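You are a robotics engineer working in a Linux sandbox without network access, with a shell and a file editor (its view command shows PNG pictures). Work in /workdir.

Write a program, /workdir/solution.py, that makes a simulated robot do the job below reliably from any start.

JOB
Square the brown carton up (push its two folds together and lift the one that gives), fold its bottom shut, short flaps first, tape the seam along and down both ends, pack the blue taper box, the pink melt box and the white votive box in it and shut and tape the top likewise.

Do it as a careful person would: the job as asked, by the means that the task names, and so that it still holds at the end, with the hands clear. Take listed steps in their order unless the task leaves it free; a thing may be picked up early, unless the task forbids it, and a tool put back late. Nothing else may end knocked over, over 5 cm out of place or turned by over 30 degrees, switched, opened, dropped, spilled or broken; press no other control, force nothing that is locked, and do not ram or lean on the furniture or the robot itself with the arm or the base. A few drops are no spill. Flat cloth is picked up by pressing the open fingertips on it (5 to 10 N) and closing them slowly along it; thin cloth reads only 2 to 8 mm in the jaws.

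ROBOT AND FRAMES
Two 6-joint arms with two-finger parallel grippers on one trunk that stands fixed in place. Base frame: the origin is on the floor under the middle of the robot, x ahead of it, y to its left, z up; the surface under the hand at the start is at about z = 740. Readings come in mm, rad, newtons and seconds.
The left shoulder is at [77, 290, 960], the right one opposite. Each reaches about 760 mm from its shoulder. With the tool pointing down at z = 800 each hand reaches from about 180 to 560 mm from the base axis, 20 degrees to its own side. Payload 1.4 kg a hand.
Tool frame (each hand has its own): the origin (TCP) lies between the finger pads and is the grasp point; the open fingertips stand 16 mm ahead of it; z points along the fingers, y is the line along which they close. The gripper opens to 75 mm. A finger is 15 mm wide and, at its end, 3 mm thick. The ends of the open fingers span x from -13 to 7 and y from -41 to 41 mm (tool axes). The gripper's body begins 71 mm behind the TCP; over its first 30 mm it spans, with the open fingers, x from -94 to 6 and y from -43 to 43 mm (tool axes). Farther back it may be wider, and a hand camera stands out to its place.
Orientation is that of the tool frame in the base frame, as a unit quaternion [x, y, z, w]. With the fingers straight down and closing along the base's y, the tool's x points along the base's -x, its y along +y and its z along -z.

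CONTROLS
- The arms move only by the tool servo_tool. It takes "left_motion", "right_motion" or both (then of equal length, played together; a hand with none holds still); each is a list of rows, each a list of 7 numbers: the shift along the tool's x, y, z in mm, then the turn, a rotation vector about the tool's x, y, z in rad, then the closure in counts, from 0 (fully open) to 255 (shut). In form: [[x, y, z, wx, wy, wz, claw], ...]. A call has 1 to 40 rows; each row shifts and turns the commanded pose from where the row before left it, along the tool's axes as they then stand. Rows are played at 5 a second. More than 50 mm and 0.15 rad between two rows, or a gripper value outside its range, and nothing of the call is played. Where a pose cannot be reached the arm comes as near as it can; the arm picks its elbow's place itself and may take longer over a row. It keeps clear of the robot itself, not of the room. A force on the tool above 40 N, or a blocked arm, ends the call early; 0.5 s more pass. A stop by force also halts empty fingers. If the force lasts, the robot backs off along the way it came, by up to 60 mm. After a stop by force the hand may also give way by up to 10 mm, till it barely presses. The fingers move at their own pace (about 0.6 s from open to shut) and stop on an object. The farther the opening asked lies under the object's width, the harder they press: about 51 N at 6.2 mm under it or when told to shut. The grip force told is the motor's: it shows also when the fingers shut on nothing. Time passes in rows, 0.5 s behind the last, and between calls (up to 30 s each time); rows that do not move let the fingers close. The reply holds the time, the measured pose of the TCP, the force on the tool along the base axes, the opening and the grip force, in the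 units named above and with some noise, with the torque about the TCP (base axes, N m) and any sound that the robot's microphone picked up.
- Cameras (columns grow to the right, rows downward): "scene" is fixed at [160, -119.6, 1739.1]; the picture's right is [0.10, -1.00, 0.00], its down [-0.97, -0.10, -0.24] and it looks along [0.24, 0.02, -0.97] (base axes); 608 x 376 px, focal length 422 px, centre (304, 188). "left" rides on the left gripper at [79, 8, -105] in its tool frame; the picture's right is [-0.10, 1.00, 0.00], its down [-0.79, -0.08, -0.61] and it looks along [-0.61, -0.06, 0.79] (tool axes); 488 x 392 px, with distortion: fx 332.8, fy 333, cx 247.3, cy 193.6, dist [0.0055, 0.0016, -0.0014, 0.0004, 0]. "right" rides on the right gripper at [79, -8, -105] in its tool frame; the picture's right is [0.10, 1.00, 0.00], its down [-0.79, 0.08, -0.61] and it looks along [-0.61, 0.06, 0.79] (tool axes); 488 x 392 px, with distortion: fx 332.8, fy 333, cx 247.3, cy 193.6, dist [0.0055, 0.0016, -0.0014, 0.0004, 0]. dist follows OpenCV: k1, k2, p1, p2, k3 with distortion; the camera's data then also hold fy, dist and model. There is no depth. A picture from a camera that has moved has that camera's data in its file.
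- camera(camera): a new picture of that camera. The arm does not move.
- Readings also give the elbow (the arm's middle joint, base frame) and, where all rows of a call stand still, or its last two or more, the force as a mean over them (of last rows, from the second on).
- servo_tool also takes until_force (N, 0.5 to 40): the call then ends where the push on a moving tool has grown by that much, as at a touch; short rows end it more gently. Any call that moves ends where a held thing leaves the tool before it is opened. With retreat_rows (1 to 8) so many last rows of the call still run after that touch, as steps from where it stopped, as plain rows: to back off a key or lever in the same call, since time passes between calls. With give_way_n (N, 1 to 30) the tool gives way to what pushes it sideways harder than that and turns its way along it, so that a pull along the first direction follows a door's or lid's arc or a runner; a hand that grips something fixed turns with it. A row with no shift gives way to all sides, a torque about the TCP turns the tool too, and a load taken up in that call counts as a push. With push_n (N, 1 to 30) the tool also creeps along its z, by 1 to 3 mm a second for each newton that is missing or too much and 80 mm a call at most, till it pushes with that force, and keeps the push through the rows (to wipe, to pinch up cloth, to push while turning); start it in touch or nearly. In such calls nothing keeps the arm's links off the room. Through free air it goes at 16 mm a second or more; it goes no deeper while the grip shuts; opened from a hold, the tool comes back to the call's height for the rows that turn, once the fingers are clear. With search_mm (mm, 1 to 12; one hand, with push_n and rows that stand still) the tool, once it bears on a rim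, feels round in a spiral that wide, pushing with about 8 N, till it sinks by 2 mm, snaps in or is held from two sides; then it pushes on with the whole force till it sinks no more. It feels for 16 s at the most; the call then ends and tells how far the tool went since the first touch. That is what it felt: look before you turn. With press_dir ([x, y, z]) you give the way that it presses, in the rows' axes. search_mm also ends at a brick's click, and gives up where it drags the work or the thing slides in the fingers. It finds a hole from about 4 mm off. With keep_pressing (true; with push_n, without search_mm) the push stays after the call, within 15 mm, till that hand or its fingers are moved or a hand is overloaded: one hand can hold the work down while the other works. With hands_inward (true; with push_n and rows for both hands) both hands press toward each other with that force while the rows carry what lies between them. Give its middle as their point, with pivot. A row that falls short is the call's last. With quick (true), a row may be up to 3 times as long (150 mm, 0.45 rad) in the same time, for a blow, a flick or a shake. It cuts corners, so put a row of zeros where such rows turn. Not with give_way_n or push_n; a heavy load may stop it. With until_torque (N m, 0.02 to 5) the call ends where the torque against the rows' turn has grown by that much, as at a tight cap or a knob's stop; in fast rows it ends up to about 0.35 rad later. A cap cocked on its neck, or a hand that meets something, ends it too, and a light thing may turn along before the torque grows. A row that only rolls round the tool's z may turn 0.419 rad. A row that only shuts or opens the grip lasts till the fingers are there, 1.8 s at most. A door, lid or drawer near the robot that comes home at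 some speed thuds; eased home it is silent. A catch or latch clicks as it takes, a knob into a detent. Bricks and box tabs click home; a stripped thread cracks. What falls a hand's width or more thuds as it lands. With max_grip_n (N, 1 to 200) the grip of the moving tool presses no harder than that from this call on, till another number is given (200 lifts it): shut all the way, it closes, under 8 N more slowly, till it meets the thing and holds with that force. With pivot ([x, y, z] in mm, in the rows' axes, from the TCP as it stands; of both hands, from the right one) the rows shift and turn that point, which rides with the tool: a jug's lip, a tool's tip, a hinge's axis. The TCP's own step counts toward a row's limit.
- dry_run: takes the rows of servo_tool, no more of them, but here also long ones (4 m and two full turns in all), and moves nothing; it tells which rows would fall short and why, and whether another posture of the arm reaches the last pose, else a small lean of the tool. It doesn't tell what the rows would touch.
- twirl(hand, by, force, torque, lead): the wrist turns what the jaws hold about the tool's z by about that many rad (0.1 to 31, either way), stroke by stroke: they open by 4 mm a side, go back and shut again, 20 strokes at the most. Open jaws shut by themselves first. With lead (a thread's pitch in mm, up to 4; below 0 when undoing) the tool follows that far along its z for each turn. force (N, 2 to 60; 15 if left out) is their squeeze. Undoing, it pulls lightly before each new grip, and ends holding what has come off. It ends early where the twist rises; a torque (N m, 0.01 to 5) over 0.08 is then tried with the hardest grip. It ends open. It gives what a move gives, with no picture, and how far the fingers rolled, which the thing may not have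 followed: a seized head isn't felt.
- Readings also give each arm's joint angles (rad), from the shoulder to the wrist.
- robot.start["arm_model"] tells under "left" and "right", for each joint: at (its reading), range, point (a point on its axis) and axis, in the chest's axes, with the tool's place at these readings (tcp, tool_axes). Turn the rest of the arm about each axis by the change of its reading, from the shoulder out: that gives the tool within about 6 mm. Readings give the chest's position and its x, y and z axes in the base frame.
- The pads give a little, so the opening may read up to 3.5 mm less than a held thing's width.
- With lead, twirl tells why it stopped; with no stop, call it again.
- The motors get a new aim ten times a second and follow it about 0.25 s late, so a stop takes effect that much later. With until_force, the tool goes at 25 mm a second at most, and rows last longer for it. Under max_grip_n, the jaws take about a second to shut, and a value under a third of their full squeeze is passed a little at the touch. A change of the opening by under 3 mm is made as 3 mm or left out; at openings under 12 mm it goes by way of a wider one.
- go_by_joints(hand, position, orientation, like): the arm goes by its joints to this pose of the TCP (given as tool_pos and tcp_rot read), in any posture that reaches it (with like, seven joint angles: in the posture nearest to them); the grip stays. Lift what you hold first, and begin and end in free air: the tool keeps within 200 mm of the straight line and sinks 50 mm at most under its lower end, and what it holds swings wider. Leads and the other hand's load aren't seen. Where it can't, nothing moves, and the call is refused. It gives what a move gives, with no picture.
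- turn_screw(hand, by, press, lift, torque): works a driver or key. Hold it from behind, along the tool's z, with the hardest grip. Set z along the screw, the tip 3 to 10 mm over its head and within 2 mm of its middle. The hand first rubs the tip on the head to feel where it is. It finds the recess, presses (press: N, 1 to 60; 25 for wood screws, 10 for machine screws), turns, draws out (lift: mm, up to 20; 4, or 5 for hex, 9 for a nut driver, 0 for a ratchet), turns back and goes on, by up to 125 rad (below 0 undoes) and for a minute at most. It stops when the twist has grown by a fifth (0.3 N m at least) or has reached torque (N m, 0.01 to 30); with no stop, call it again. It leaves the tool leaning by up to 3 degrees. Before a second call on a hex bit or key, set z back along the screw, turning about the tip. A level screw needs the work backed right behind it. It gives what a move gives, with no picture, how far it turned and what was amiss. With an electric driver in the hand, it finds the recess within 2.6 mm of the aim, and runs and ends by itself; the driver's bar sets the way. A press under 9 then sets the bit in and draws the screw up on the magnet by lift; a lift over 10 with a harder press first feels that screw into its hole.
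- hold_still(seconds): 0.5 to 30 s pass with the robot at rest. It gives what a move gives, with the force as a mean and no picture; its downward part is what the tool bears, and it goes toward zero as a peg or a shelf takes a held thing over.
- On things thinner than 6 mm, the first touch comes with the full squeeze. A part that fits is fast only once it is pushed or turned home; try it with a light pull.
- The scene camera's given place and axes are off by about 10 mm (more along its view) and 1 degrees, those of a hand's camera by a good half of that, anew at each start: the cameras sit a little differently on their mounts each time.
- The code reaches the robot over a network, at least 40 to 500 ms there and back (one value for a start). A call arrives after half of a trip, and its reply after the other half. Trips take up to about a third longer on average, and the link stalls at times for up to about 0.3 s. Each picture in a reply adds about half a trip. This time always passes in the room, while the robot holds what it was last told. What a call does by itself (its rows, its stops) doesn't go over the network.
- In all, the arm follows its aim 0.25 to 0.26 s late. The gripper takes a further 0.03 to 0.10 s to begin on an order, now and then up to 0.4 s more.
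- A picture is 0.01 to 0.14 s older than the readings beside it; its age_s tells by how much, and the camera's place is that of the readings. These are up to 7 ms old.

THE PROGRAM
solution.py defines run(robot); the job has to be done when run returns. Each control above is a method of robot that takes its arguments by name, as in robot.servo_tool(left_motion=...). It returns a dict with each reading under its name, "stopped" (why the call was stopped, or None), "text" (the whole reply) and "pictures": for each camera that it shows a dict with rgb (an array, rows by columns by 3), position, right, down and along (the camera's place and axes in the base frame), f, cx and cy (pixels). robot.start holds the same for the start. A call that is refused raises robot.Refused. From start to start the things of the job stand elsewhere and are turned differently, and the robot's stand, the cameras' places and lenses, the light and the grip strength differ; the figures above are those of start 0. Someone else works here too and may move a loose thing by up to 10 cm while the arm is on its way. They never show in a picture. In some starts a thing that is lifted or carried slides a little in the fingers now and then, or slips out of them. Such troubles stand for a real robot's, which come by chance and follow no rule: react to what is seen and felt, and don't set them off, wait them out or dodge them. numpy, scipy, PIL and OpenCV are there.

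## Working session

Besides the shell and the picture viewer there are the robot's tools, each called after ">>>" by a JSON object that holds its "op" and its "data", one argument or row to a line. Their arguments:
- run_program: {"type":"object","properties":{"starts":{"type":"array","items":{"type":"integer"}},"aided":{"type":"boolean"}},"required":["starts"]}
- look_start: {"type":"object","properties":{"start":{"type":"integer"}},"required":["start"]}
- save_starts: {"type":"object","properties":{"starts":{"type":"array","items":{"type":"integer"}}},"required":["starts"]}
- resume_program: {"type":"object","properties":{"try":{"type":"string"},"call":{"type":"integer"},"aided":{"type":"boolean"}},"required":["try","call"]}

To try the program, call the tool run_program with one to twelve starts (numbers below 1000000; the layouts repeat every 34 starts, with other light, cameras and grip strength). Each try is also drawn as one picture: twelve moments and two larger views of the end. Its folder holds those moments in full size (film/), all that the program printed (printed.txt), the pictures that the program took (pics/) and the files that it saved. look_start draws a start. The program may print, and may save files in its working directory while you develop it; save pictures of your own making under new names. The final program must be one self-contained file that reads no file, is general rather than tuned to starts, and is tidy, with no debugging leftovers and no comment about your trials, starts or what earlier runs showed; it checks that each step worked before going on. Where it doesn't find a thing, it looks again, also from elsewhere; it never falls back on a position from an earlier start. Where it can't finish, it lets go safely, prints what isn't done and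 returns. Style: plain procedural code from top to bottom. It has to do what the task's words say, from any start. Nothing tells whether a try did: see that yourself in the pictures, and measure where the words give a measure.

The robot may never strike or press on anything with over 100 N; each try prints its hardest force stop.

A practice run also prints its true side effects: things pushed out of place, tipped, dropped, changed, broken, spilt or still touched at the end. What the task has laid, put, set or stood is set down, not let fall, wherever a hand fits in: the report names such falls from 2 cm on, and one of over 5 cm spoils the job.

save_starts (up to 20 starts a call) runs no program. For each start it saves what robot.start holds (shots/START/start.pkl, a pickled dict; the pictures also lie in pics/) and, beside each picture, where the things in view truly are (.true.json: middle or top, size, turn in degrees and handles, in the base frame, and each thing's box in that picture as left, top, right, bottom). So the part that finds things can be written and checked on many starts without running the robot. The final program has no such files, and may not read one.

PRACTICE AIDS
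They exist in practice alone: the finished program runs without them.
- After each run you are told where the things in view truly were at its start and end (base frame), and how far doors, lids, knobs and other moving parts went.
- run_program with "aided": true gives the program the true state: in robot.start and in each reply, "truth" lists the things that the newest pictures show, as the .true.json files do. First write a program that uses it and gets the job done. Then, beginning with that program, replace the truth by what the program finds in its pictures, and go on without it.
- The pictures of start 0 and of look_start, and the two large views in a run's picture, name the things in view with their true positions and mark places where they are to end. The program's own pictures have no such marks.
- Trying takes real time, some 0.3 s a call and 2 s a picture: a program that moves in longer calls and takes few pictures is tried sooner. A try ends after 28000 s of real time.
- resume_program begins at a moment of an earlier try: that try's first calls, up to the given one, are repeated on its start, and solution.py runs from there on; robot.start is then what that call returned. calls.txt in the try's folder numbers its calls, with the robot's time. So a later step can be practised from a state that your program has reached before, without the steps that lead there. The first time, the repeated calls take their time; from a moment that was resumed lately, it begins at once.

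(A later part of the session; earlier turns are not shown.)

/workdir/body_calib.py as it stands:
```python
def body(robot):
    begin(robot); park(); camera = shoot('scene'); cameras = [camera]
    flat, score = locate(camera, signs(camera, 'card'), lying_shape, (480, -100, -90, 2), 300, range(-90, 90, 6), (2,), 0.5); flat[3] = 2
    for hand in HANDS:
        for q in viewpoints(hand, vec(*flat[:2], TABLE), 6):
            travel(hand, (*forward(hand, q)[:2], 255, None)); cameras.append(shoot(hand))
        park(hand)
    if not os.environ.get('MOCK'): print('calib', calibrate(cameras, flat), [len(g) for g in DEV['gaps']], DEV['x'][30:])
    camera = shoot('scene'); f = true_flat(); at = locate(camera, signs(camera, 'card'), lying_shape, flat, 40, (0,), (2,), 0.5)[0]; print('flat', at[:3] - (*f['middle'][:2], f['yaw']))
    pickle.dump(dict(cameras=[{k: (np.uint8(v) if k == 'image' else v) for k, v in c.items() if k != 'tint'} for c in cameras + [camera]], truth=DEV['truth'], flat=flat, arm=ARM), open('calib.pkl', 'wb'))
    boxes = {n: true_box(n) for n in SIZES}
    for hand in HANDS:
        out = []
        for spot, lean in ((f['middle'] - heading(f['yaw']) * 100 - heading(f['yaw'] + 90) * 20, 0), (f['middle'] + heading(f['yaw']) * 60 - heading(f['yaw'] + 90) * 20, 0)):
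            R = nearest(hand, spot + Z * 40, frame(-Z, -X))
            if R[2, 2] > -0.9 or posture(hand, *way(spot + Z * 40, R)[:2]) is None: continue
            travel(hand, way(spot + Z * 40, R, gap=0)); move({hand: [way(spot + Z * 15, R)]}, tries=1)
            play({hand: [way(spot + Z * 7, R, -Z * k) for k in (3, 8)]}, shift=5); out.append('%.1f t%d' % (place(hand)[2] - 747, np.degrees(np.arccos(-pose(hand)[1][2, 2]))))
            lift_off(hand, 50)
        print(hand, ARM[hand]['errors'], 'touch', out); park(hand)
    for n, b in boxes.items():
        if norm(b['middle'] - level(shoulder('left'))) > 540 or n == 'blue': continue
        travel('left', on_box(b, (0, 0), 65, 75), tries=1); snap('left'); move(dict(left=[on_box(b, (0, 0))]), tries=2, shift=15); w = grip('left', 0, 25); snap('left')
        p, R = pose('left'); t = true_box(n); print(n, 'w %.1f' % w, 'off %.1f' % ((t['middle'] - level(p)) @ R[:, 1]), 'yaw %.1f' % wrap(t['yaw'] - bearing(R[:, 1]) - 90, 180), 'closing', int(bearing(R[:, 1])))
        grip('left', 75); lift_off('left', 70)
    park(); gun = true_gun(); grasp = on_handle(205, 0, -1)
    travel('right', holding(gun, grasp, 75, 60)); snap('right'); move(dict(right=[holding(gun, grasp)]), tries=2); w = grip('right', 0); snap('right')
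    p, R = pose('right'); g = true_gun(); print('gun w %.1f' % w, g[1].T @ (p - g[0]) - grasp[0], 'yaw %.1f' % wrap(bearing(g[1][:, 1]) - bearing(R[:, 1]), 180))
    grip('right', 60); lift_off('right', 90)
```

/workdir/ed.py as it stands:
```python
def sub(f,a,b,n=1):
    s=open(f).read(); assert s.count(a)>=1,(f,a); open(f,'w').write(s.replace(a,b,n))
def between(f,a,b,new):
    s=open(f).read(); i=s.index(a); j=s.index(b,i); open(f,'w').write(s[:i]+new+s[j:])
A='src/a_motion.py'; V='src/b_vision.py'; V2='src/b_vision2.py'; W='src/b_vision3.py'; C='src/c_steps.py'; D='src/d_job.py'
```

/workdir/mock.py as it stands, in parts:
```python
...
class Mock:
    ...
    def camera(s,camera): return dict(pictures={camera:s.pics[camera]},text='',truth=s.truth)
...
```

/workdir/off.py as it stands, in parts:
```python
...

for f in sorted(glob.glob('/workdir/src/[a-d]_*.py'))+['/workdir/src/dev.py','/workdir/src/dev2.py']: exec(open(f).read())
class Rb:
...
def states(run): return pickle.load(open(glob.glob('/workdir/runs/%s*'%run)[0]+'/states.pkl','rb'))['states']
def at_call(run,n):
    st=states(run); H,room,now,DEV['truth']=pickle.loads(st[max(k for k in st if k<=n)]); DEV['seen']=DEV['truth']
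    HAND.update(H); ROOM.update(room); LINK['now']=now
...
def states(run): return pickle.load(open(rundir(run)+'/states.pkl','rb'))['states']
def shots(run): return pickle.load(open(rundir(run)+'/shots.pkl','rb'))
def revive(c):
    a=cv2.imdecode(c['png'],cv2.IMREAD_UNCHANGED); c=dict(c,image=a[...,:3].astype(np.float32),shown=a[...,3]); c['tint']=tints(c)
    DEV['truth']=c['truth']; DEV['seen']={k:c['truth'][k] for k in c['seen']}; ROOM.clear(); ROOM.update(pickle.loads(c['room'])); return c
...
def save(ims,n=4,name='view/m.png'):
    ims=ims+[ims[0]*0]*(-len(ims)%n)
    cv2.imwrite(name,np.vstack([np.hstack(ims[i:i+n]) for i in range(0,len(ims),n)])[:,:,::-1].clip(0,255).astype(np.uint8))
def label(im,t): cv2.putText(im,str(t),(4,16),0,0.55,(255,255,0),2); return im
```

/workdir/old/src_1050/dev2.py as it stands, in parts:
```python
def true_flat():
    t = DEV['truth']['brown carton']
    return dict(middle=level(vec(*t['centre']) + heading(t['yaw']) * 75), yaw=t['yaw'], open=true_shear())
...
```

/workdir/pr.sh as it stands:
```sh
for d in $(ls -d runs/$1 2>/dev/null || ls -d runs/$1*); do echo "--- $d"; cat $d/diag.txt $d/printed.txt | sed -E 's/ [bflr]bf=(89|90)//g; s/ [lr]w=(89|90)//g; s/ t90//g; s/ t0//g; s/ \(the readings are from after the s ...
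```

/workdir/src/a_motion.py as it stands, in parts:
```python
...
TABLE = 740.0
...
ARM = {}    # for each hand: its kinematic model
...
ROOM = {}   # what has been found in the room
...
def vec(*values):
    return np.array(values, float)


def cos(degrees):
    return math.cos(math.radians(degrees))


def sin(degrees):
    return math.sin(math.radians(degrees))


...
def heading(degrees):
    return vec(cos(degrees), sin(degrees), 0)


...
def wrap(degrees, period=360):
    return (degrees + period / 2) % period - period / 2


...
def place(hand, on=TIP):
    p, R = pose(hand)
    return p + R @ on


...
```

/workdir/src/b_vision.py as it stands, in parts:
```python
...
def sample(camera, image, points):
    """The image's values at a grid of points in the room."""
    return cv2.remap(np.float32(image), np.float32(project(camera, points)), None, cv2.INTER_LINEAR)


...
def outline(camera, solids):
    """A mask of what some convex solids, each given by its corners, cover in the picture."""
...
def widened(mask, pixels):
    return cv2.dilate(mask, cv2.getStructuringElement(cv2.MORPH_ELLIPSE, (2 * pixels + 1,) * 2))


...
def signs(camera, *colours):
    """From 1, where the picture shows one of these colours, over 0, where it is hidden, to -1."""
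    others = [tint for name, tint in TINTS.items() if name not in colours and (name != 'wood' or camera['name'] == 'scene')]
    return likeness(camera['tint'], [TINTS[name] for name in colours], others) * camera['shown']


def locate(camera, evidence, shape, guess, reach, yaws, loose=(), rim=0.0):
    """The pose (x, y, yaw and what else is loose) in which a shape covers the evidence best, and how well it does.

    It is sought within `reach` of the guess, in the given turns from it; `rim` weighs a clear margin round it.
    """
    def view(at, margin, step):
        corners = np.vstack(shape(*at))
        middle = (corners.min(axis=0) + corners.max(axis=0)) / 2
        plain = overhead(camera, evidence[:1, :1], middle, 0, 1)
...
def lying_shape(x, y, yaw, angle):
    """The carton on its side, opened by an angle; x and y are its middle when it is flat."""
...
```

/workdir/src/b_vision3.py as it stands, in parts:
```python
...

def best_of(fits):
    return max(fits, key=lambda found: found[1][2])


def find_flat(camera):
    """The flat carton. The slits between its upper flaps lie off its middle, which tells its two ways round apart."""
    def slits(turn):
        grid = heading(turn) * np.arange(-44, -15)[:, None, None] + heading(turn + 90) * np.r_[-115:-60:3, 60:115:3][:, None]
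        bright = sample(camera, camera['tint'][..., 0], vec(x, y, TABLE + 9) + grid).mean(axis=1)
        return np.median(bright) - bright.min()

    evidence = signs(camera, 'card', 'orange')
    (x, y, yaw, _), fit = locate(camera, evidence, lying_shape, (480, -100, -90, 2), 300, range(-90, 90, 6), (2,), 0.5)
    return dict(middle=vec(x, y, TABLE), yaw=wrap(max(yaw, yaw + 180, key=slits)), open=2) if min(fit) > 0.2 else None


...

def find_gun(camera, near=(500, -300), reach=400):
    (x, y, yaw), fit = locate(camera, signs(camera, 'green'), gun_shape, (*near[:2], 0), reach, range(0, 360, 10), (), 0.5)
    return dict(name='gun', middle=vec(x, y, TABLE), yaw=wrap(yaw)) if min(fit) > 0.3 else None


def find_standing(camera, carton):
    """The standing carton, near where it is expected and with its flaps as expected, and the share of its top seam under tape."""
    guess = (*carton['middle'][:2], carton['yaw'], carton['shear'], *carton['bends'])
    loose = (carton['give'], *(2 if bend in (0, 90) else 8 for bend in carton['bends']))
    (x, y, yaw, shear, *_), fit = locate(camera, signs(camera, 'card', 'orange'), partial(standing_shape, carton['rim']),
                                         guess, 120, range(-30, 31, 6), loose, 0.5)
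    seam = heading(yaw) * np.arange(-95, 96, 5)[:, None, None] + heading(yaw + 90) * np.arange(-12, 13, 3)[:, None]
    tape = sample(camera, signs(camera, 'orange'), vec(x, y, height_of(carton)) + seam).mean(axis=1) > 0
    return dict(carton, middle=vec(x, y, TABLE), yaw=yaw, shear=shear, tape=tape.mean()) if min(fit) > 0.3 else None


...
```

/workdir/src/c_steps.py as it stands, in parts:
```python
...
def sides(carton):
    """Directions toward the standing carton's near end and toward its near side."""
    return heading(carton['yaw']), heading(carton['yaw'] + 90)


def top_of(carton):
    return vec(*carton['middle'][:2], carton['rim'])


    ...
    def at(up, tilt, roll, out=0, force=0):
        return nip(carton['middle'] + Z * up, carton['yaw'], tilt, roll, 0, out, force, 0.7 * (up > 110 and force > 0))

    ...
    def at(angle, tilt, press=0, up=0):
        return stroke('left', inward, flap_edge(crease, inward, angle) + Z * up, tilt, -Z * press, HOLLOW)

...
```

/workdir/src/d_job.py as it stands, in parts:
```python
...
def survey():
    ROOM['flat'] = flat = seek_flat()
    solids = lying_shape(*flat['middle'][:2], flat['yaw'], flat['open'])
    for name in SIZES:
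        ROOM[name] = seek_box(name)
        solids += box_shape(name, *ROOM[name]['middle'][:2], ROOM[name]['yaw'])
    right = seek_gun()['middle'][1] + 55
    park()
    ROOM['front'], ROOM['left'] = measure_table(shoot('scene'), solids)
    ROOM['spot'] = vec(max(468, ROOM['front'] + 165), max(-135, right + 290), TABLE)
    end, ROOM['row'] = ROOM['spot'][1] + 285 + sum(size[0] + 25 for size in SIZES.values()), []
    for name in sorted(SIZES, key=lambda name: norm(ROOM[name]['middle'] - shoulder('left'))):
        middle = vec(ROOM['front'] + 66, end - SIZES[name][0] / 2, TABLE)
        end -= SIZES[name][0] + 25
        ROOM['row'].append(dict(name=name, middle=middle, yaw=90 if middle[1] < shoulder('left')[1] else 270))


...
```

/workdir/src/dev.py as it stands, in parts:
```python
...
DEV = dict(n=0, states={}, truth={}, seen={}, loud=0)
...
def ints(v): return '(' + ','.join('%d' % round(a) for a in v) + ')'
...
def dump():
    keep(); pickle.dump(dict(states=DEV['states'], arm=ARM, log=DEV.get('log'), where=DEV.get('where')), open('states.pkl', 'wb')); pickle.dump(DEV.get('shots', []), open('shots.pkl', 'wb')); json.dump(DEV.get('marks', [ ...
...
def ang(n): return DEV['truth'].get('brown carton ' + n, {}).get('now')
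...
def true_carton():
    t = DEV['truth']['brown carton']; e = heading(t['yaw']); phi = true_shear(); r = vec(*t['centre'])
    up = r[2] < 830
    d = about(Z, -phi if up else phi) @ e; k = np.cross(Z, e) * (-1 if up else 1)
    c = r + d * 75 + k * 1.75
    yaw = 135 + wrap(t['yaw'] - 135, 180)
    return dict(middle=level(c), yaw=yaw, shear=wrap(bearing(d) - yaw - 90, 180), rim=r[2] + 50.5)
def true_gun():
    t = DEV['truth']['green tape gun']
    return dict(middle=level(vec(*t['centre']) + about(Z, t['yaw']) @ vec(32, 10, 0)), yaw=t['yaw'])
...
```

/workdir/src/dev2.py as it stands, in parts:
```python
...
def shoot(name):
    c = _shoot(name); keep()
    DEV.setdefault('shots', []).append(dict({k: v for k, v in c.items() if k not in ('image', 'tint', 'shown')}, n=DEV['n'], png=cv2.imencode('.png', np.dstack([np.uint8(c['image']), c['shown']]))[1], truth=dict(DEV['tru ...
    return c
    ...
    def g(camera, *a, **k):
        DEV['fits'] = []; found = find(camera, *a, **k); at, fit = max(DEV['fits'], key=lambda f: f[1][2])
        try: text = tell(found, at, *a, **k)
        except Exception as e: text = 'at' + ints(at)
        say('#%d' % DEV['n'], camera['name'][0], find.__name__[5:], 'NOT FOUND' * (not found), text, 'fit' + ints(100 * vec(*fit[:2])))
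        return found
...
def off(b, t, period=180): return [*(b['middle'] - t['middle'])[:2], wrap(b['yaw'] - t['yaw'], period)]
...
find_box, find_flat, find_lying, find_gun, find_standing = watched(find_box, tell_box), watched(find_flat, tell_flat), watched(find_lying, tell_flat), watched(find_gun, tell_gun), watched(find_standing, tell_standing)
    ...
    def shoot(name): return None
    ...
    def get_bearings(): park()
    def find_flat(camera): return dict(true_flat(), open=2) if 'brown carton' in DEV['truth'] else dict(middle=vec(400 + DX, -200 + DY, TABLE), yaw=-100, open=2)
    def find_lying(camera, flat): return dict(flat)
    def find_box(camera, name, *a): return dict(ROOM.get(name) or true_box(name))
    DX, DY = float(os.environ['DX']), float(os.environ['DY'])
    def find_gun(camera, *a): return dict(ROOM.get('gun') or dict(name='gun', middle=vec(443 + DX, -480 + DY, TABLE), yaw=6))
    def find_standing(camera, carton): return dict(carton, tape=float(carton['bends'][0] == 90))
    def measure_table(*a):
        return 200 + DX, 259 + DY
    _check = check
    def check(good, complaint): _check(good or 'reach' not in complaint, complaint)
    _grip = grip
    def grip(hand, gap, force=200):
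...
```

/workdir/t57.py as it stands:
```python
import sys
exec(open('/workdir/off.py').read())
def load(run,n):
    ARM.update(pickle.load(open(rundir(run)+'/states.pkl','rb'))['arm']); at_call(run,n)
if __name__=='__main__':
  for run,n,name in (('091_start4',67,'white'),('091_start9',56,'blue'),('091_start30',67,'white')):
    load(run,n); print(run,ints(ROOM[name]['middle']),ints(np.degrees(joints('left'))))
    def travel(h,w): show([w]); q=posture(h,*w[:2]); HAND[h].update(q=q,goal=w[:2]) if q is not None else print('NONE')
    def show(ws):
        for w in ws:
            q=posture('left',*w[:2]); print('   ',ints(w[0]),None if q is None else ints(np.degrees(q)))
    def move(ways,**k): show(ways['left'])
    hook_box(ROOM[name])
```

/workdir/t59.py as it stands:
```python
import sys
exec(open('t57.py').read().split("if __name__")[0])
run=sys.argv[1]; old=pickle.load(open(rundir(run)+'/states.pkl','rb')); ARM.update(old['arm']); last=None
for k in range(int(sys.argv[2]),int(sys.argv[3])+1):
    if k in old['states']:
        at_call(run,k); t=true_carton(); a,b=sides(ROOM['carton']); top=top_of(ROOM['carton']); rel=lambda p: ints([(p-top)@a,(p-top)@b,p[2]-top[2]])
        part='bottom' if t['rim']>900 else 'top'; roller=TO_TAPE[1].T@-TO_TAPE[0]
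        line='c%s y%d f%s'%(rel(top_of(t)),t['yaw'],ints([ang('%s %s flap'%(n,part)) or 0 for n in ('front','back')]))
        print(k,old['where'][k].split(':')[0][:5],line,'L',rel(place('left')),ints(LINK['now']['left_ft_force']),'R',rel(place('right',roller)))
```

View /workdir/view/m.png

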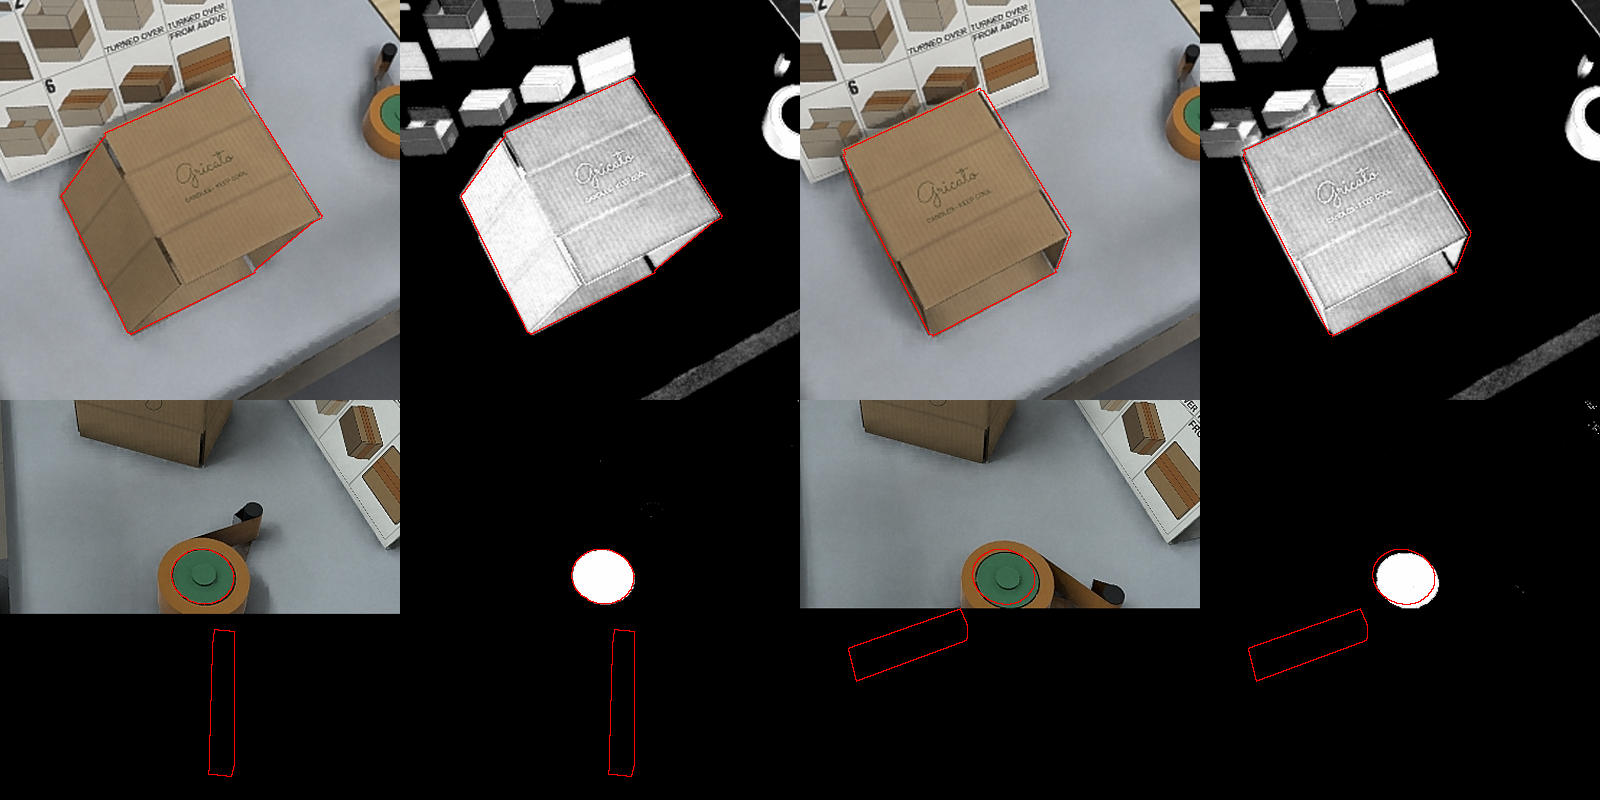

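```bash
cd /workdir && cat > t91.py <<'EOF'
exec(open('off.py').read())
import sys
for d in sorted(glob.glob('runs/%s'%sys.argv[1])):
    run=d.split('/')[1]; old=pickle.load(open(d+'/states.pkl','rb')); w=old.get('where') or {}; ns=[n for n in sorted(old['states']) if w.get(n,'').startswith('shove')]
    if not ns: continue
    print(run)
    for n in ns:
        if n+1 in ns and n-1 in ns and n+2 in ns and not (n+2 in ns and n+3 not in ns): continue
        at_call(run,n); ARM.update(old['arm']); c=ROOM['carton']; a,b=sides(c); B=np.array([a,b,Z]); t=true_carton(); o=place('right')-top_of(t)
        bx={k[0]:(*(B@(vec(*v['centre'])-t['middle']))[:2],wrap(v['yaw']-t['yaw']-90,180)) for k,v in sorted(DEV['truth'].items()) if k.endswith(' box')}
        p=bx['p']; print('  ',n,'tip',ints(B@o),'p',ints(p),'w',ints(bx['w']),'corner %d'%(p[0]-52*abs(sin(p[2]))-26*cos(p[2])))
    cr=[n for n in sorted(old['states']) if n>ns[-1] and w.get(n,'').startswith('crease')][:14]
    m=0
    for n in cr: at_call(run,n); m=max(m,min(ang('left top flap') or 0,999),ang('right top flap') or 0)
    print('   max crease',m)
EOF
python t91.py '098*'
```

```text
098_start102
   496 tip (-61,37,102) p (-49,6,5) w (7,4,2) corner -79
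   501 tip (-60,34,-36) p (11,3,-6) w (59,-1,-6) corner -20
   502 tip (-38,35,-39) p (22,4,-11) w (70,-4,-11) corner -13
   503 tip (-50,35,101) p (22,4,-11) w (70,-4,-11) corner -13
   max crease 149.8
098_start103
   478 tip (-61,34,95) p (-54,4,5) w (1,1,1) corner -84
   483 tip (-63,37,-38) p (8,-5,-10) w (55,-7,-10) corner -26
   484 tip (-39,41,-41) p (17,-3,-16) w (64,-8,-16) corner -22
   485 tip (-52,36,100) p (17,-3,-16) w (64,-8,-16) corner -22
   max crease 149.7
098_start107
   465 tip (-52,45,95) p (-53,12,6) w (4,-1,1) corner -83
   470 tip (-49,37,-37) p (21,-1,-3) w (69,-9,-3) corner -7
   471 tip (-34,40,-40) p (26,1,-7) w (73,-9,-7) corner -6
   472 tip (-45,44,96) p (27,0,-7) w (73,-9,-7) corner -5
   max crease 149.8
098_start110
   465 tip (-59,33,98) p (-51,3,4) w (2,-2,-2) corner -80
   470 tip (-61,33,-34) p (9,-3,-8) w (57,-8,-8) corner -23
   471 tip (-39,38,-39) p (21,0,-14) w (68,-8,-14) corner -16
   472 tip (-52,34,103) p (21,0,-14) w (68,-8,-14) corner -16
   max crease 149.8
098_start124
   544 tip (-56,36,97) p (-55,3,6) w (5,1,1) corner -86
   549 tip (-62,37,-38) p (6,-6,-10) w (54,-6,-10) corner -28
   550 tip (-37,40,-40) p (16,-4,-16) w (65,-6,-16) corner -23
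   551 tip (-48,34,103) p (16,-4,-16) w (65,-6,-16) corner -23
   max crease 149.9
098_start128
   491 tip (-60,34,100) p (-51,7,6) w (4,2,1) corner -82
   496 tip (-61,36,-36) p (8,1,-10) w (56,-5,-10) corner -26
   497 tip (-38,39,-39) p (17,3,-17) w (64,-8,-17) corner -23
   498 tip (-50,35,102) p (17,3,-17) w (64,-8,-17) corner -23
   max crease 149.8
098_start131
   506 tip (-55,32,101) p (-58,11,6) w (-1,6,1) corner -89
   511 tip (-52,37,-35) p (16,7,-4) w (64,1,-4) corner -13
   512 tip (-37,39,-44) p (26,5,-8) w (73,-4,-8) corner -7
   513 tip (-51,32,102) p (26,5,-8) w (73,-4,-8) corner -7
   max crease 149.7
098_start133
   471 tip (-54,43,95) p (-56,6,4) w (2,1,2) corner -85
   476 tip (-58,47,-35) p (0,3,-24) w (49,-8,-24) corner -44
   477 tip (-38,47,-38) p (6,1,-28) w (55,-11,-28) corner -41
   478 tip (-53,42,100) p (6,1,-28) w (55,-11,-28) corner -41
   max crease 114.1
098_start135
   487 tip (-57,36,98) p (-52,9,6) w (4,5,1) corner -83
   492 tip (-59,36,-36) p (8,8,-5) w (55,1,-5) corner -22
   493 tip (-35,41,-39) p (20,9,-13) w (66,-2,-13) corner -16
   494 tip (-45,36,102) p (20,9,-13) w (66,-2,-13) corner -16
   max crease 149.8
```

```bash
cd /workdir && cat > t92.py <<'EOF'
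exec(open('off.py').read())
import sys
ims=[]
for run in sys.argv[1:]:
    for c in [c for c in shots(run) if c['by'][-1]=='peek']:
        c=revive(c); k=ROOM['carton']; a,b=sides(k); s=1 if c['name']=='left' else -1
        P=top_of(k)+a*s*108.5+b*s*np.arange(-85,85,0.85)[None,:,None]+Z*np.arange(15,-112,-0.85)[:,None,None]
        im=sample(c,c['image'],P); im=im*min(2.5,130/im.mean()); ims.append(label(im.clip(0,255).astype(np.float32).copy(),'%s %d'%(run[9:],c['n'])))
    ims+=[ims[0]*0]*(-len(ims)%4)
save(ims,8)
EOF
python t92.py 098_start102 098_start103 098_start107 098_start110 098_start124 098_start128 098_start131 098_start135; python t59.py 098_start124 279 325 | cut -c1-170
```

```text
279 take_ c(-1,-2,0) y145 f(48,48) L (727,-337,108) (0,2,1) R (-190,154,-101)
280 hold_ c(-1,-2,0) y145 f(48,48) L (54,3,98) (-6,5,-4) R (-189,154,-100)
281 hold_ c(-2,-3,0) y145 f(48,48) L (54,2,55) (6,-6,3) R (-190,154,-100)
282 hold_ c(-1,-2,0) y145 f(58,54) L (56,0,37) (1,-2,3) R (-190,154,-99)
283 hold_ c(-1,-2,0) y145 f(70,68) L (57,0,26) (0,-2,8) R (-190,154,-99)
284 hold_ c(-1,-1,0) y145 f(90,90) L (59,-1,7) (0,-2,12) R (-190,154,-99)
285 hold_ c(-1,-2,0) y145 f(90,90) L (59,-1,7) (1,-3,15) R (-190,154,-99)
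286 hold_ c(-1,-2,0) y145 f(90,90) L (59,0,6) (-1,1,18) R (-190,154,-99)
287 shoot c(-1,-2,0) y145 f(90,90) L (59,0,6) (-1,1,18) R (-190,154,-99)
288 arch c(-1,-2,0) y145 f(90,90) L (59,0,6) (-1,0,18) R (-175,0,-46)
289 tape_ c(-1,-2,0) y145 f(90,90) L (59,0,6) (-2,1,18) R (-144,3,-57)
290 tape_ c(-1,-2,0) y145 f(90,90) L (59,0,6) (-2,0,19) R (-117,0,-59)
291 tape_ c(-1,-2,0) y145 f(90,90) L (59,0,6) (-3,2,19) R (-115,0,-59)
292 tape_ c(-1,-2,0) y145 f(90,90) L (59,0,6) (-2,1,19) R (-113,0,-59)
293 tape_ c(-1,-2,0) y145 f(90,90) L (59,0,6) (-2,1,20) R (-110,1,-58)
294 tape_ c(-1,-2,0) y145 f(90,90) L (59,0,6) (-1,1,18) R (-109,1,-57)
295 tape_ c(-1,-2,0) y145 f(90,90) L (59,0,6) (-2,2,20) R (-109,1,-29)
296 tape_ c(-1,-2,0) y145 f(90,90) L (59,0,6) (-2,1,20) R (-110,-1,-16)
297 tape_ c(-1,-2,0) y145 f(90,90) L (59,0,6) (-1,1,18) R (-72,-14,13)
298 tape_ c(-1,-2,0) y145 f(90,90) L (59,0,6) (-2,1,18) R (-76,2,21)
299 tape_ c(-1,-2,0) y145 f(90,90) L (59,0,6) (-2,2,18) R (-75,3,13)
300 tape_ c(-1,-2,0) y145 f(90,90) L (59,0,6) (-1,1,18) R (-76,1,11)
301 tape_ c(-1,-2,0) y145 f(90,90) L (59,0,6) (-1,1,18) R (-77,2,9)
302 tape_ c(-1,-2,0) y145 f(90,90) L (59,0,6) (-2,1,18) R (-60,-2,10)
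303 tape_ c(-1,-2,0) y145 f(90,90) L (59,0,6) (-2,2,19) R (-32,-1,10)
304 stead c(0,-5,0) y145 f(90,90) L (69,1,31) (0,0,-3) R (-31,-1,10)
305 stead c(0,-3,0) y145 f(90,90) L (43,-59,9) (1,0,3) R (-30,-1,10)
306 stead c(-1,-1,0) y145 f(90,90) L (43,-56,7) (2,1,10) R (-30,-1,10)
307 stead c(-1,-1,0) y145 f(90,90) L (45,-57,4) (0,0,16) R (-30,-1,10)
308 tape_ c(-1,-1,0) y145 f(90,90) L (45,-57,4) (0,0,16) R (-15,0,10)
309 tape_ c(-1,-1,0) y145 f(90,90) L (45,-57,4) (0,-1,16) R (11,4,9)
310 tape_ c(-1,-1,0) y145 f(90,90) L (45,-57,4) (0,-1,16) R (39,7,7)
311 tape_ c(-1,-1,0) y145 f(90,90) L (45,-57,4) (0,0,17) R (58,7,6)
312 tape_ c(-1,-1,0) y145 f(90,90) L (45,-57,4) (0,0,16) R (68,6,6)
313 tape_ c(0,-2,0) y145 f(90,90) L (45,-57,4) (0,0,16) R (72,4,4)
314 tape_ c(0,-2,0) y145 f(90,90) L (45,-57,4) (1,0,16) R (78,0,5)
315 tape_ c(0,-2,0) y145 f(90,90) L (45,-57,4) (0,0,17) R (97,-5,5)
316 tape_ c(0,-2,0) y145 f(90,90) L (45,-57,4) (0,0,16) R (97,3,10)
317 tape_ c(0,-2,0) y145 f(90,90) L (45,-57,4) (0,0,17) R (136,3,-20)
318 tape_ c(0,-2,0) y145 f(90,90) L (45,-57,4) (0,0,16) R (118,4,-19)
319 tape_ c(-1,-2,0) y145 f(90,90) L (45,-57,4) (1,0,16) R (117,0,-18)
320 tape_ c(-1,-2,0) y145 f(90,90) L (45,-57,4) (1,0,17) R (114,0,-18)
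321 tape_ c(-1,-2,0) y145 f(90,90) L (45,-57,4) (0,0,16) R (114,0,-38)
322 tape_ c(-1,-2,0) y145 f(90,90) L (45,-57,4) (0,-1,16) R (115,1,-60)
323 tape_ c(-1,-2,0) y145 f(90,90) L (45,-57,4) (0,0,16) R (116,-3,-56)
324 tape_ c(-1,-2,0) y145 f(90,90) L (45,-57,4) (0,0,16) R (135,2,-57)
325 tape_ c(-1,-2,0) y145 f(90,90) L (45,-57,4) (0,0,16) R (140,1,41)
```

View /workdir/view/m.png

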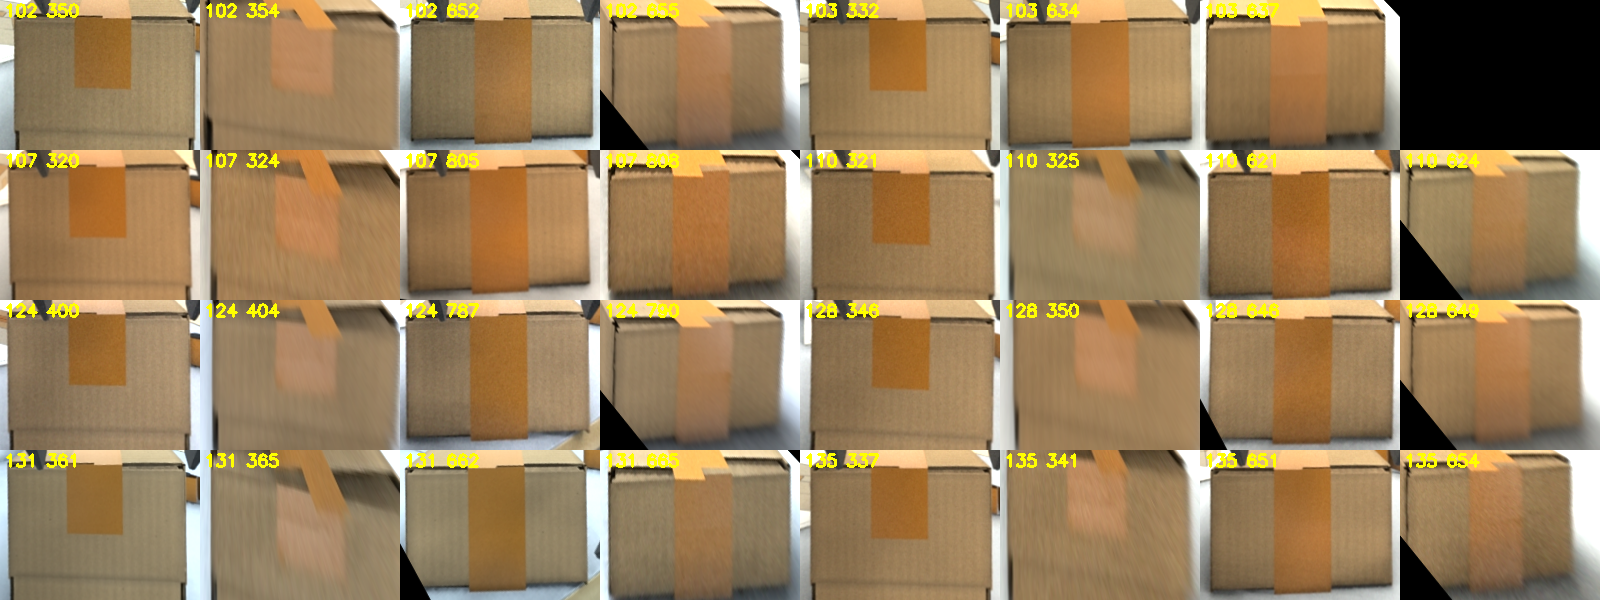

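```bash
cd /workdir && for r in 103:437 124:597 135:385; do W=260 sh pr.sh 098_start${r%:*} | grep -B4 -A3 "!! #${r#*:} "; done; G='^   #' W=200 sh pr.sh 098 | grep -v heard | cut -c1-200 | head -40
```

```text
    contents [('b', '(-7,-9,747,773,1,0)'), ('p', '(-54,4,773,807,-85,0)'), ('w', '(2,2,773,813,-89,0)')] (410,-13) 52
 #427 1018s == 19 turn the carton round [17:49] root(348,32,792) y52 lw=87 rw=87
#429 s standing  (410,-13,52,2,842) err(0,-1,0,0) true(0,0,0,-1) fit(62,100)
   #435 grip:386 right hand out of reach, approached as far as the arm can: row 1 (row 1: the arm can't take that pose from this posture; short by 0.0 mm and 0.052 rad)
!! #437 turn the carton round: a move fell short bring:1505 carry:1097 grip:386
  root(354,-132,792) y126 lw=87 rw=87
#442 s standing  (414,-84,126,2,842) err(1,-1,0,0) true(0,0,0,-1) fit(63,100)
 #443 1058s == 20 fold the near short top flap [17:50] root(354,-132,792) y126
#572 s standing  (469,-77,126,2,842) err(-3,-2,0,0) true(73,88,-1,0) fit(72,97)
 #587 1391s == 25 fold the far long top flap [17:58] root(412,-125,792) y128 ltf=87 lw=87 rtf=87 rw=87
#589 s standing  (470,-75,128,2,842) err(-2,-1,-1,0) true(88,88,-1,0) fit(71,97)
   #595 grip:386 right hand out of reach, approached as far as the arm can: row 1 (row 1: the arm can't take that pose from this posture; short by 0.0 mm and 0.052 rad)
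!! #597 fold the far long top flap: a move fell short bring:1505 carry:1097 grip:386
  root(428,-152,792) y143 ltf=87 lw=87 rtf=87 rw=87
#602 s standing  (472,-89,143,2,842) err(-2,-1,-1,-1) true(88,88,0,0) fit(76,96)
 #613 1449s == 26 flatten that flap [17:59] root(428,-152,792) y143 btf=31 ltf=87 lw=87 rtf=88 rw=87
#375 s standing  (458,-93,165,3,842) err(0,0,1,-5) true(0,0,1,0) fit(72,99)
 #376 984s == 16 pack the blue box [17:47] root(475,-18,792) y-15
#377 s standing  (458,-93,165,3,842) err(0,0,1,-4) true(0,0,1,0) fit(75,100)
   #383 grip:386 right hand out of reach, approached as far as the arm can: row 1 (row 1: the arm can't take that pose from this posture; short by 0.0 mm and 0.052 rad)
!! #385 pack the blue box: a move fell short bring:1505 carry:1097 grip:386
  root(354,29,792) y51 lbf=91 lw=87 rw=87
#390 s standing  (416,-17,51,3,842) err(-1,1,2,-3) true(0,0,1,1) fit(71,100)
#392 l box  blue (307,537,270) err(3,1,0) fit(76,100)
--- runs/098_start102
   #26 get_bearings:1518 right hand out of reach, approached as far as the arm can: row 28 (row 28: the arm would meet the robot's body; short by 4.0 mm and 0.087 rad)
   #270 take_gun:1360 stopped in row 4 (right hand): the held thing left the tool
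   #412 grip:386 the left forearm leant on something, up to 5 N
   #572 flatten_flap:1185 the left wrist leant on something, up to 5 N
--- runs/098_start103
   #161 crease_flap:1205 stopped in row 4 (right hand): the held thing left the tool
   #390 grip:386 the left forearm leant on something, up to 4 N
   #391 lower_box:1336 the left forearm leant on something, up to 5 N
   #435 grip:386 right hand out of reach, approached as far as the arm can: row 1 (row 1: the arm can't take that pose from this posture; short by 0.0 mm and 0.052 rad)
   #553 flatten_flap:1183 the left wrist leant on something, up to 6 N
   #554 flatten_flap:1185 the left wrist leant on something, up to 6 N
--- runs/098_start107
   #381 lower_box:1334 the left forearm leant on something, up to 4 N
   #382 grip:386 the left forearm leant on something, up to 5 N
   #383 lower_box:1336 the left forearm leant on something, up to 4 N
   #540 flatten_flap:1183 the left wrist leant on something, up to 6 N
   #541 flatten_flap:1185 the left wrist leant on something, up to 7 N
--- runs/098_start109
--- runs/098_start110
   #224 flatten_flap:1183 the left wrist leant on something, up to 4 N
   #381 lower_box:1334 the left forearm leant on something, up to 4 N
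   #382 grip:386 the left forearm leant on something, up to 5 N
   #540 flatten_flap:1183 the left wrist leant on something, up to 12 N
   #541 flatten_flap:1185 the left wrist leant on something, up to 11 N
--- runs/098_start124
   #198 crease_flap:1202 stopped in row 4 (right hand): the held thing left the tool
   #241 flatten_flap:1183 the left wrist leant on something, up to 4 N
   #242 flatten_flap:1185 the left wrist leant on something, up to 4 N
   #461 lower_box:1334 the left forearm leant on something, up to 6 N
   #462 grip:386 the left forearm leant on something, up to 6 N
   #463 lower_box:1336 the left forearm leant on something, up to 6 N
   #595 grip:386 right hand out of reach, approached as far as the arm can: row 1 (row 1: the arm can't take that pose from this posture; short by 0.0 mm and 0.052 rad)
   #623 flatten_flap:1183 the left wrist leant on something, up to 8 N
   #624 flatten_flap:1185 the left wrist leant on something, up to 8 N
   #800 shift_gun:1612 stopped in row 1 (right hand): the held thing left the tool
--- runs/098_start125
   #61 take_box:1308 stopped in row 6 (left hand): the held thing left the tool
   #251 flatten_flap:1183 the left wrist leant on something, up to 5 N
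   #252 flatten_flap:1185 the left wrist leant on something, up to 5 N
```

```bash
cd /workdir && cat t88.py | head -20; python t88.py 2>&1 | tail -30 | cut -c1-200
```

```text
exec(open('off.py').read())
import sys
for d in sorted(sum([glob.glob('runs/%s'%a) for a in sys.argv[1:]],[])):
    if not os.path.exists(d+'/states.pkl'): continue
    old=pickle.load(open(d+'/states.pkl','rb')); w=old.get('where') or {}; out=[]; last=None
    for n,s in sorted(old['states'].items()):
        H,room,now,T=pickle.loads(s)
        tips=[vec(*now[h+'_tool_pos']) for h in HANDS]
        if last:
            for k,v in T.items():
                if k in last[0] and (k=='brown carton' or not k.startswith('brown')) and 'centre' in v:
                    a,b=vec(*v['centre']),vec(*last[0][k]['centre'])
                    if norm(a-b)>15 and w.get(n,'').split(':')[0] in ('park','shoot','get_bearings','take_box','take_gun','shift_gun','seek','mark','anchor','drag_flat','pin_lower_layer') and all(H[h]['load'] is None and last[2][h]['load'] is None for h in HANDS) and min(norm(t-x) for t in tips+last[1] for x in (a,b))>130 : out.append('%d:%s %s %s'%(n,w.get(n,'')[:10],k[:8],ints(a-b)))
        last=T,tips,H
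    print(d[5:],'; '.join(out)[:300])
```

```bash
cd /workdir && sed -i 's/>130 :/>float(os.environ.get("D",130)) :/' t88.py; D=40 python t88.py '098*' '095*' '094*' 2>&1 | cut -c1-230
```

```text
094_start71 56:take_box:1 plant bo (0,-450,0); 88:drag_flat: brown ca (10,40,0); 89:drag_flat: brown ca (8,47,0); 117:park:485 plant bo (0,450,0); 122:pin_lower_ plant bo (0,-450,0); 136:park:485 plant bo (0,450,0); 215:anchor:262
094_start72 96:drag_flat: brown ca (13,49,0); 97:drag_flat: brown ca (-4,60,0)
094_start77 8:get_bearin plant bo (0,-450,0); 108:drag_flat: brown ca (0,34,0); 109:drag_flat: brown ca (-2,43,0)
094_start78 88:drag_flat: brown ca (18,35,0); 89:drag_flat: brown ca (16,45,0); 117:park:485 brown ca (13,8,0); 396:shoot:492 plant bo (0,450,0); 412:take_box:1 plant bo (0,-450,0)
094_start79 114:drag_flat: brown ca (23,63,0); 115:drag_flat: brown ca (17,65,0); 143:park:485 brown ca (27,13,0)
094_start80 111:drag_flat: brown ca (19,82,0); 112:drag_flat: brown ca (12,83,2); 145:park:485 brown ca (12,13,0)
094_start81 96:drag_flat: brown ca (-3,20,0); 97:drag_flat: brown ca (-7,22,0); 125:park:485 brown ca (19,13,0)
094_start83 91:drag_flat: brown ca (27,29,0); 92:drag_flat: brown ca (24,29,0); 125:park:485 brown ca (15,9,0)
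094_start86 47:take_box:1 blue tap (22,54,0); 65:take_box:1 plant bo (0,-450,0); 126:park:485 plant bo (0,450,0); 139:shoot:492 brown ca (64,2,124)
094_start87 92:drag_flat: brown ca (40,36,0); 93:drag_flat: brown ca (38,39,0); 121:park:485 brown ca (23,15,0)
094_start88 56:take_box:1 pink mel (43,39,0); 57:take_box:1 pink mel (21,20,0); 112:drag_flat: brown ca (27,81,0); 113:drag_flat: brown ca (32,74,0); 141:park:485 brown ca (21,12,0); 141:park:485 plant bo (0,450,0)
094_start93 58:take_box:1 blue tap (5,-59,0); 59:take_box:1 blue tap (1,-19,0); 101:drag_flat: brown ca (8,43,-3); 102:drag_flat: brown ca (-4,57,0)
095_start14 46:take_box:1 pink mel (-37,-31,0); 125:drag_flat: brown ca (-23,54,0); 126:drag_flat: brown ca (-29,58,0); 154:park:496 plant bo (0,450,0); 154:park:496 brown ca (25,14,0)
095_start16 119:drag_flat: brown ca (-10,32,0); 120:drag_flat: brown ca (-17,38,0); 148:park:496 brown ca (30,16,0)
095_start17 95:drag_flat: brown ca (20,18,0); 96:drag_flat: brown ca (23,26,0); 387:take_box:1 plant bo (0,450,0); 419:take_box:1 plant bo (0,-450,0)
095_start2 111:drag_flat: brown ca (-42,60,0); 112:drag_flat: brown ca (-31,52,0); 140:park:496 plant bo (0,450,0); 140:park:496 brown ca (20,14,0)
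095_start21 99:drag_flat: brown ca (3,39,0); 100:drag_flat: brown ca (19,42,0); 267:park:496 brown ca (26,13,0)
095_start24 91:drag_flat: brown ca (48,23,0); 92:drag_flat: brown ca (49,23,3); 93:drag_flat: brown ca (-19,-1,-3); 122:park:496 brown ca (29,16,0); 401:take_box:1 plant bo (0,450,0); 418:take_box:1 plant bo (0,-450,0)
095_start28 60:take_box:1 pink mel (15,53,0); 61:take_box:1 pink mel (11,40,0); 95:drag_flat: brown ca (33,29,0); 96:drag_flat: brown ca (31,23,0)
095_start30 88:drag_flat: brown ca (39,40,0); 89:drag_flat: brown ca (44,52,0); 123:park:496 plant bo (0,450,0); 123:park:496 brown ca (34,17,0)
095_start32 99:drag_flat: brown ca (-40,60,-1); 127:park:496 brown ca (14,14,0); 378:shoot:503 plant bo (0,450,0); 379:take_box:1 plant bo (0,-450,0)
095_start6 98:drag_flat: brown ca (1,42,0); 99:drag_flat: brown ca (-13,57,0); 510:shoot:503 plant bo (0,450,0); 511:take_box:1 plant bo (0,-450,0)
095_start86 56:take_box:1 plant bo (0,-450,0); 117:park:496 plant bo (0,450,0); 130:shoot:503 brown ca (69,-5,124); 328:shoot:503 brown ca (53,21,0)
095_start88 100:shoot:503 brown ca (-47,-60,0); 117:drag_flat: brown ca (30,83,0); 118:drag_flat: brown ca (33,76,0); 155:park:496 brown ca (10,16,0); 155:park:496 plant bo (0,450,0); 410:take_box:1 plant bo (0,450,0); 412:take_bo
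098_start102 91:drag_flat: brown ca (44,20,0); 92:drag_flat: brown ca (51,28,1); 121:park:510 brown ca (15,14,0); 121:park:510 plant bo (0,450,0); 402:take_box:1 plant bo (0,450,0); 434:take_box:1 plant bo (0,-450,0)
098_start103 46:take_box:1 blue tap (43,16,0); 47:take_box:1 blue tap (35,12,0); 93:drag_flat: brown ca (53,61,0); 94:drag_flat: brown ca (54,66,0); 122:park:510 brown ca (17,89,0); 379:shoot:517 plant bo (0,450,0); 380:take_box:1
098_start107 84:drag_flat: brown ca (26,44,0); 85:drag_flat: brown ca (21,54,0); 113:park:510 brown ca (14,9,0); 372:take_box:1 plant bo (0,450,0); 404:take_box:1 plant bo (0,-450,0)
098_start109 48:take_box:1 pink mel (-25,44,0); 49:take_box:1 pink mel (-9,13,0)
098_start110 66:take_box:1 plant bo (0,-450,0); 83:drag_flat: brown ca (-26,49,1); 84:drag_flat: brown ca (-27,45,-1); 112:park:510 plant bo (0,450,0); 112:park:510 brown ca (29,17,0); 387:take_box:1 plant bo (0,450,0); 388:shoot:
098_start124 130:shoot:517 brown ca (68,-34,124); 469:take_box:1 plant bo (0,450,0)
098_start125 56:take_box:1 plant bo (0,-450,0); 100:drag_flat: brown ca (8,66,0); 109:drag_flat: brown ca (18,-2,0); 138:park:510 brown ca (15,10,0); 138:park:510 plant bo (0,450,0)
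098_start128 56:take_box:1 plant bo (0,-450,0); 67:take_box:1 plant bo (0,-450,0); 69:take_box:1 white vo (58,-9,0); 70:take_box:1 white vo (21,-3,0); 97:drag_flat: brown ca (14,45,0); 98:drag_flat: brown ca (27,34,0); 108:drag_fl
098_start129 91:drag_flat: brown ca (28,38,0); 92:drag_flat: brown ca (23,41,0); 145:drag_flat: brown ca (-8,14,0); 149:drag_flat: brown ca (1,-20,0)
098_start131 111:drag_flat: brown ca (-1,30,0); 112:drag_flat: brown ca (-15,51,0); 140:park:510 brown ca (11,16,0); 411:take_box:1 plant bo (0,450,0); 413:take_box:1 plant bo (0,-450,0)
098_start133 87:drag_flat: brown ca (70,1,0); 88:drag_flat: brown ca (72,2,0); 116:park:510 brown ca (14,14,0); 376:take_box:1 plant bo (0,450,0); 393:take_box:1 plant bo (0,-450,0)
098_start135 8:get_bearin plant bo (0,-450,0); 95:drag_flat: brown ca (2,57,0); 96:drag_flat: brown ca (-16,77,0); 124:park:510 brown ca (18,14,0)
```

```bash
cd /workdir && cat > e2.py <<'EOF'
exec(open('ed.py').read())
sub(V,"def locate(camera,",'''def cardboard(camera):
    """Signs of the carton and its tape; in the scene camera's picture, other brown things do not count."""
    return signs(camera, 'card', 'orange') * (1 - ROOM.get('other brown', 0) * (camera['name'] == 'scene'))


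def locate(camera,''')
sub(W,"""    evidence = signs(camera, 'card', 'orange')
    (x, y, yaw, _), fit""","""    (x, y, yaw, _), fit""")
sub(W,"locate(camera, evidence, lying_shape, (480, -100, -90, 2)","locate(camera, cardboard(camera), lying_shape, (480, -100, -90, 2)")
between(W,"def best_of(","def find_flat(","")
between(W,"def find_lying(","def find_box(",'''def find_lying(camera, flat):
    """The carton on its side, near where it lay, however far it is open."""
    evidence = cardboard(camera)
    fits = [locate(camera, evidence, lying_shape, (*flat['middle'][:2], flat['yaw'], angle), 110, range(-24, 25, 6), (30,), 0.5)
            for angle in (4, 40, 65, 88)]
    (x, y, yaw, angle), fit = max(fits, key=lambda found: found[1][2] * (abs(found[0][2] - flat['yaw']) < 45))
    return dict(middle=vec(x, y, TABLE), yaw=yaw, open=abs(angle)) if min(fit) > 0.2 else None


''')
sub(W,"locate(camera, signs(camera, 'card', 'orange'), partial(standing_shape","locate(camera, cardboard(camera), partial(standing_shape")
between(W,"def find_gun(","def find_standing(",'''def find_gun(camera, near=(500, -300), reach=400):
    """The tape gun. Its hub is round, so some of its handle has to show too."""
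    evidence = signs(camera, 'green')
    (x, y, yaw), fit = locate(camera, evidence, gun_shape, (*near[:2], 0), reach, range(0, 360, 10), (), 0.5)
    handle = vec(x, y, TABLE + 40) - heading(yaw + 90) * 27 - heading(yaw) * np.arange(65, 190, 5)[:, None, None]
    DEV['handle'] = np.mean(sample(camera, evidence, handle) > 0.3)
    sure = min(fit) > 0.3 and np.mean(sample(camera, evidence, handle) > 0.3) > 0.25
    return dict(name='gun', middle=vec(x, y, TABLE), yaw=wrap(yaw)) if sure else None


''')
sub(D,"""    ROOM['front'], ROOM['left'] = measure_table(shoot('scene'), solids)
""","""    camera = shoot('scene')
    ROOM['front'], ROOM['left'] = measure_table(camera, solids)
    ROOM['other brown'] = other_brown(camera, solids)
""")
sub(W,"def measure_table(",'''def other_brown(camera, solids):
    """A mask of what looks like cardboard outside these solids."""
    return widened(np.uint8(signs(camera, 'card', 'orange') > 0), 1) * (1 - widened(outline(camera, solids), 4))


def measure_table(''')
sub('src/dev2.py',"    def measure_table(*a):","    def other_brown(*a): return 0\n    def measure_table(*a):")
EOF
python e2.py
cat > t93.py <<'EOF'
exec(open('off.py').read())
import sys
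from multiprocessing import Pool
say=lambda *a,**k:None
def job1(d):
    run=d.split('/')[1]; S=shots(run); out=dict(l=[],s=[],g=[])
    sv=[c for c in S if c['by'][-1]=='survey']
    if not sv: return run,out
    c=revive(sv[0]); f=ROOM['flat']; mask=other_brown(c,lying_shape(*f['middle'][:2],f['yaw'],f['open']))
    for c0 in S:
        by=c0['by']
        if 'seek_lying' in by or 'seek_standing' in by:
            if c0['name']!='scene' or ('seek_standing' in by and c0['n']%3): continue
            c=revive(c0); r=[]
            if 'brown carton' not in DEV['seen']: continue
            for m in (0,mask):
                ROOM['other brown']=m
                if 'seek_lying' in by: b=find_lying(c,ROOM['flat']); t=true_flat(); e=[*off(b,t,360),b['open']-t['open']] if b else [99]*4
                else: b=find_standing(c,ROOM['carton']); t=true_carton(); e=[*off(b,t),b['shear']-t['shear']] if b else [99]*4
                r.append(e+list(max(DEV['fits'],key=lambda f:f[1][2])[1][:2]))
            out['l' if 'seek_lying' in by else 's'].append((c0['n'],r))
        elif 'seek_gun' in by or by[-1]=='shift_gun':
            c=revive(c0)
            if 'green tape gun' not in DEV['truth']: continue
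            b=find_gun(c) if 'seek_gun' in by else find_gun(c,ROOM['gun']['middle'],110); at=DEV['fits'][0][0]; t=true_gun()
            out['g'].append((c0['n'],c0['name'][0],round(wrap(at[2]-t['yaw'])),round(DEV['handle'],2),b is not None))
    return run,out
if __name__=='__main__':
    with Pool(8) as p: R=p.map(job1,sorted(glob.glob('runs/098*')+glob.glob('runs/095*')))
    pickle.dump(R,open('/tmp/R.pkl','wb'))
    for run,o in R:
        t=run
        for k in 'ls':
            if o[k]:
                a=np.array([r for n,r in o[k]]); t+='  %s max %s -> %s fit %.2f>%.2f'%(k,ints(np.abs(a[:,0,:4]).max(0)),ints(np.abs(a[:,1,:4]).max(0)),a[:,0,4].min(),a[:,1,4].min())
        print(t,' gun',[g for g in o['g'] if g[3]<0.6 or abs(g[2])>4][:3])
EOF
nproc; time python t93.py
```

```text
2
Still running in the background as job /tmp/bash_jobs.1000/9c740d22b9cc (pid 21785).
```

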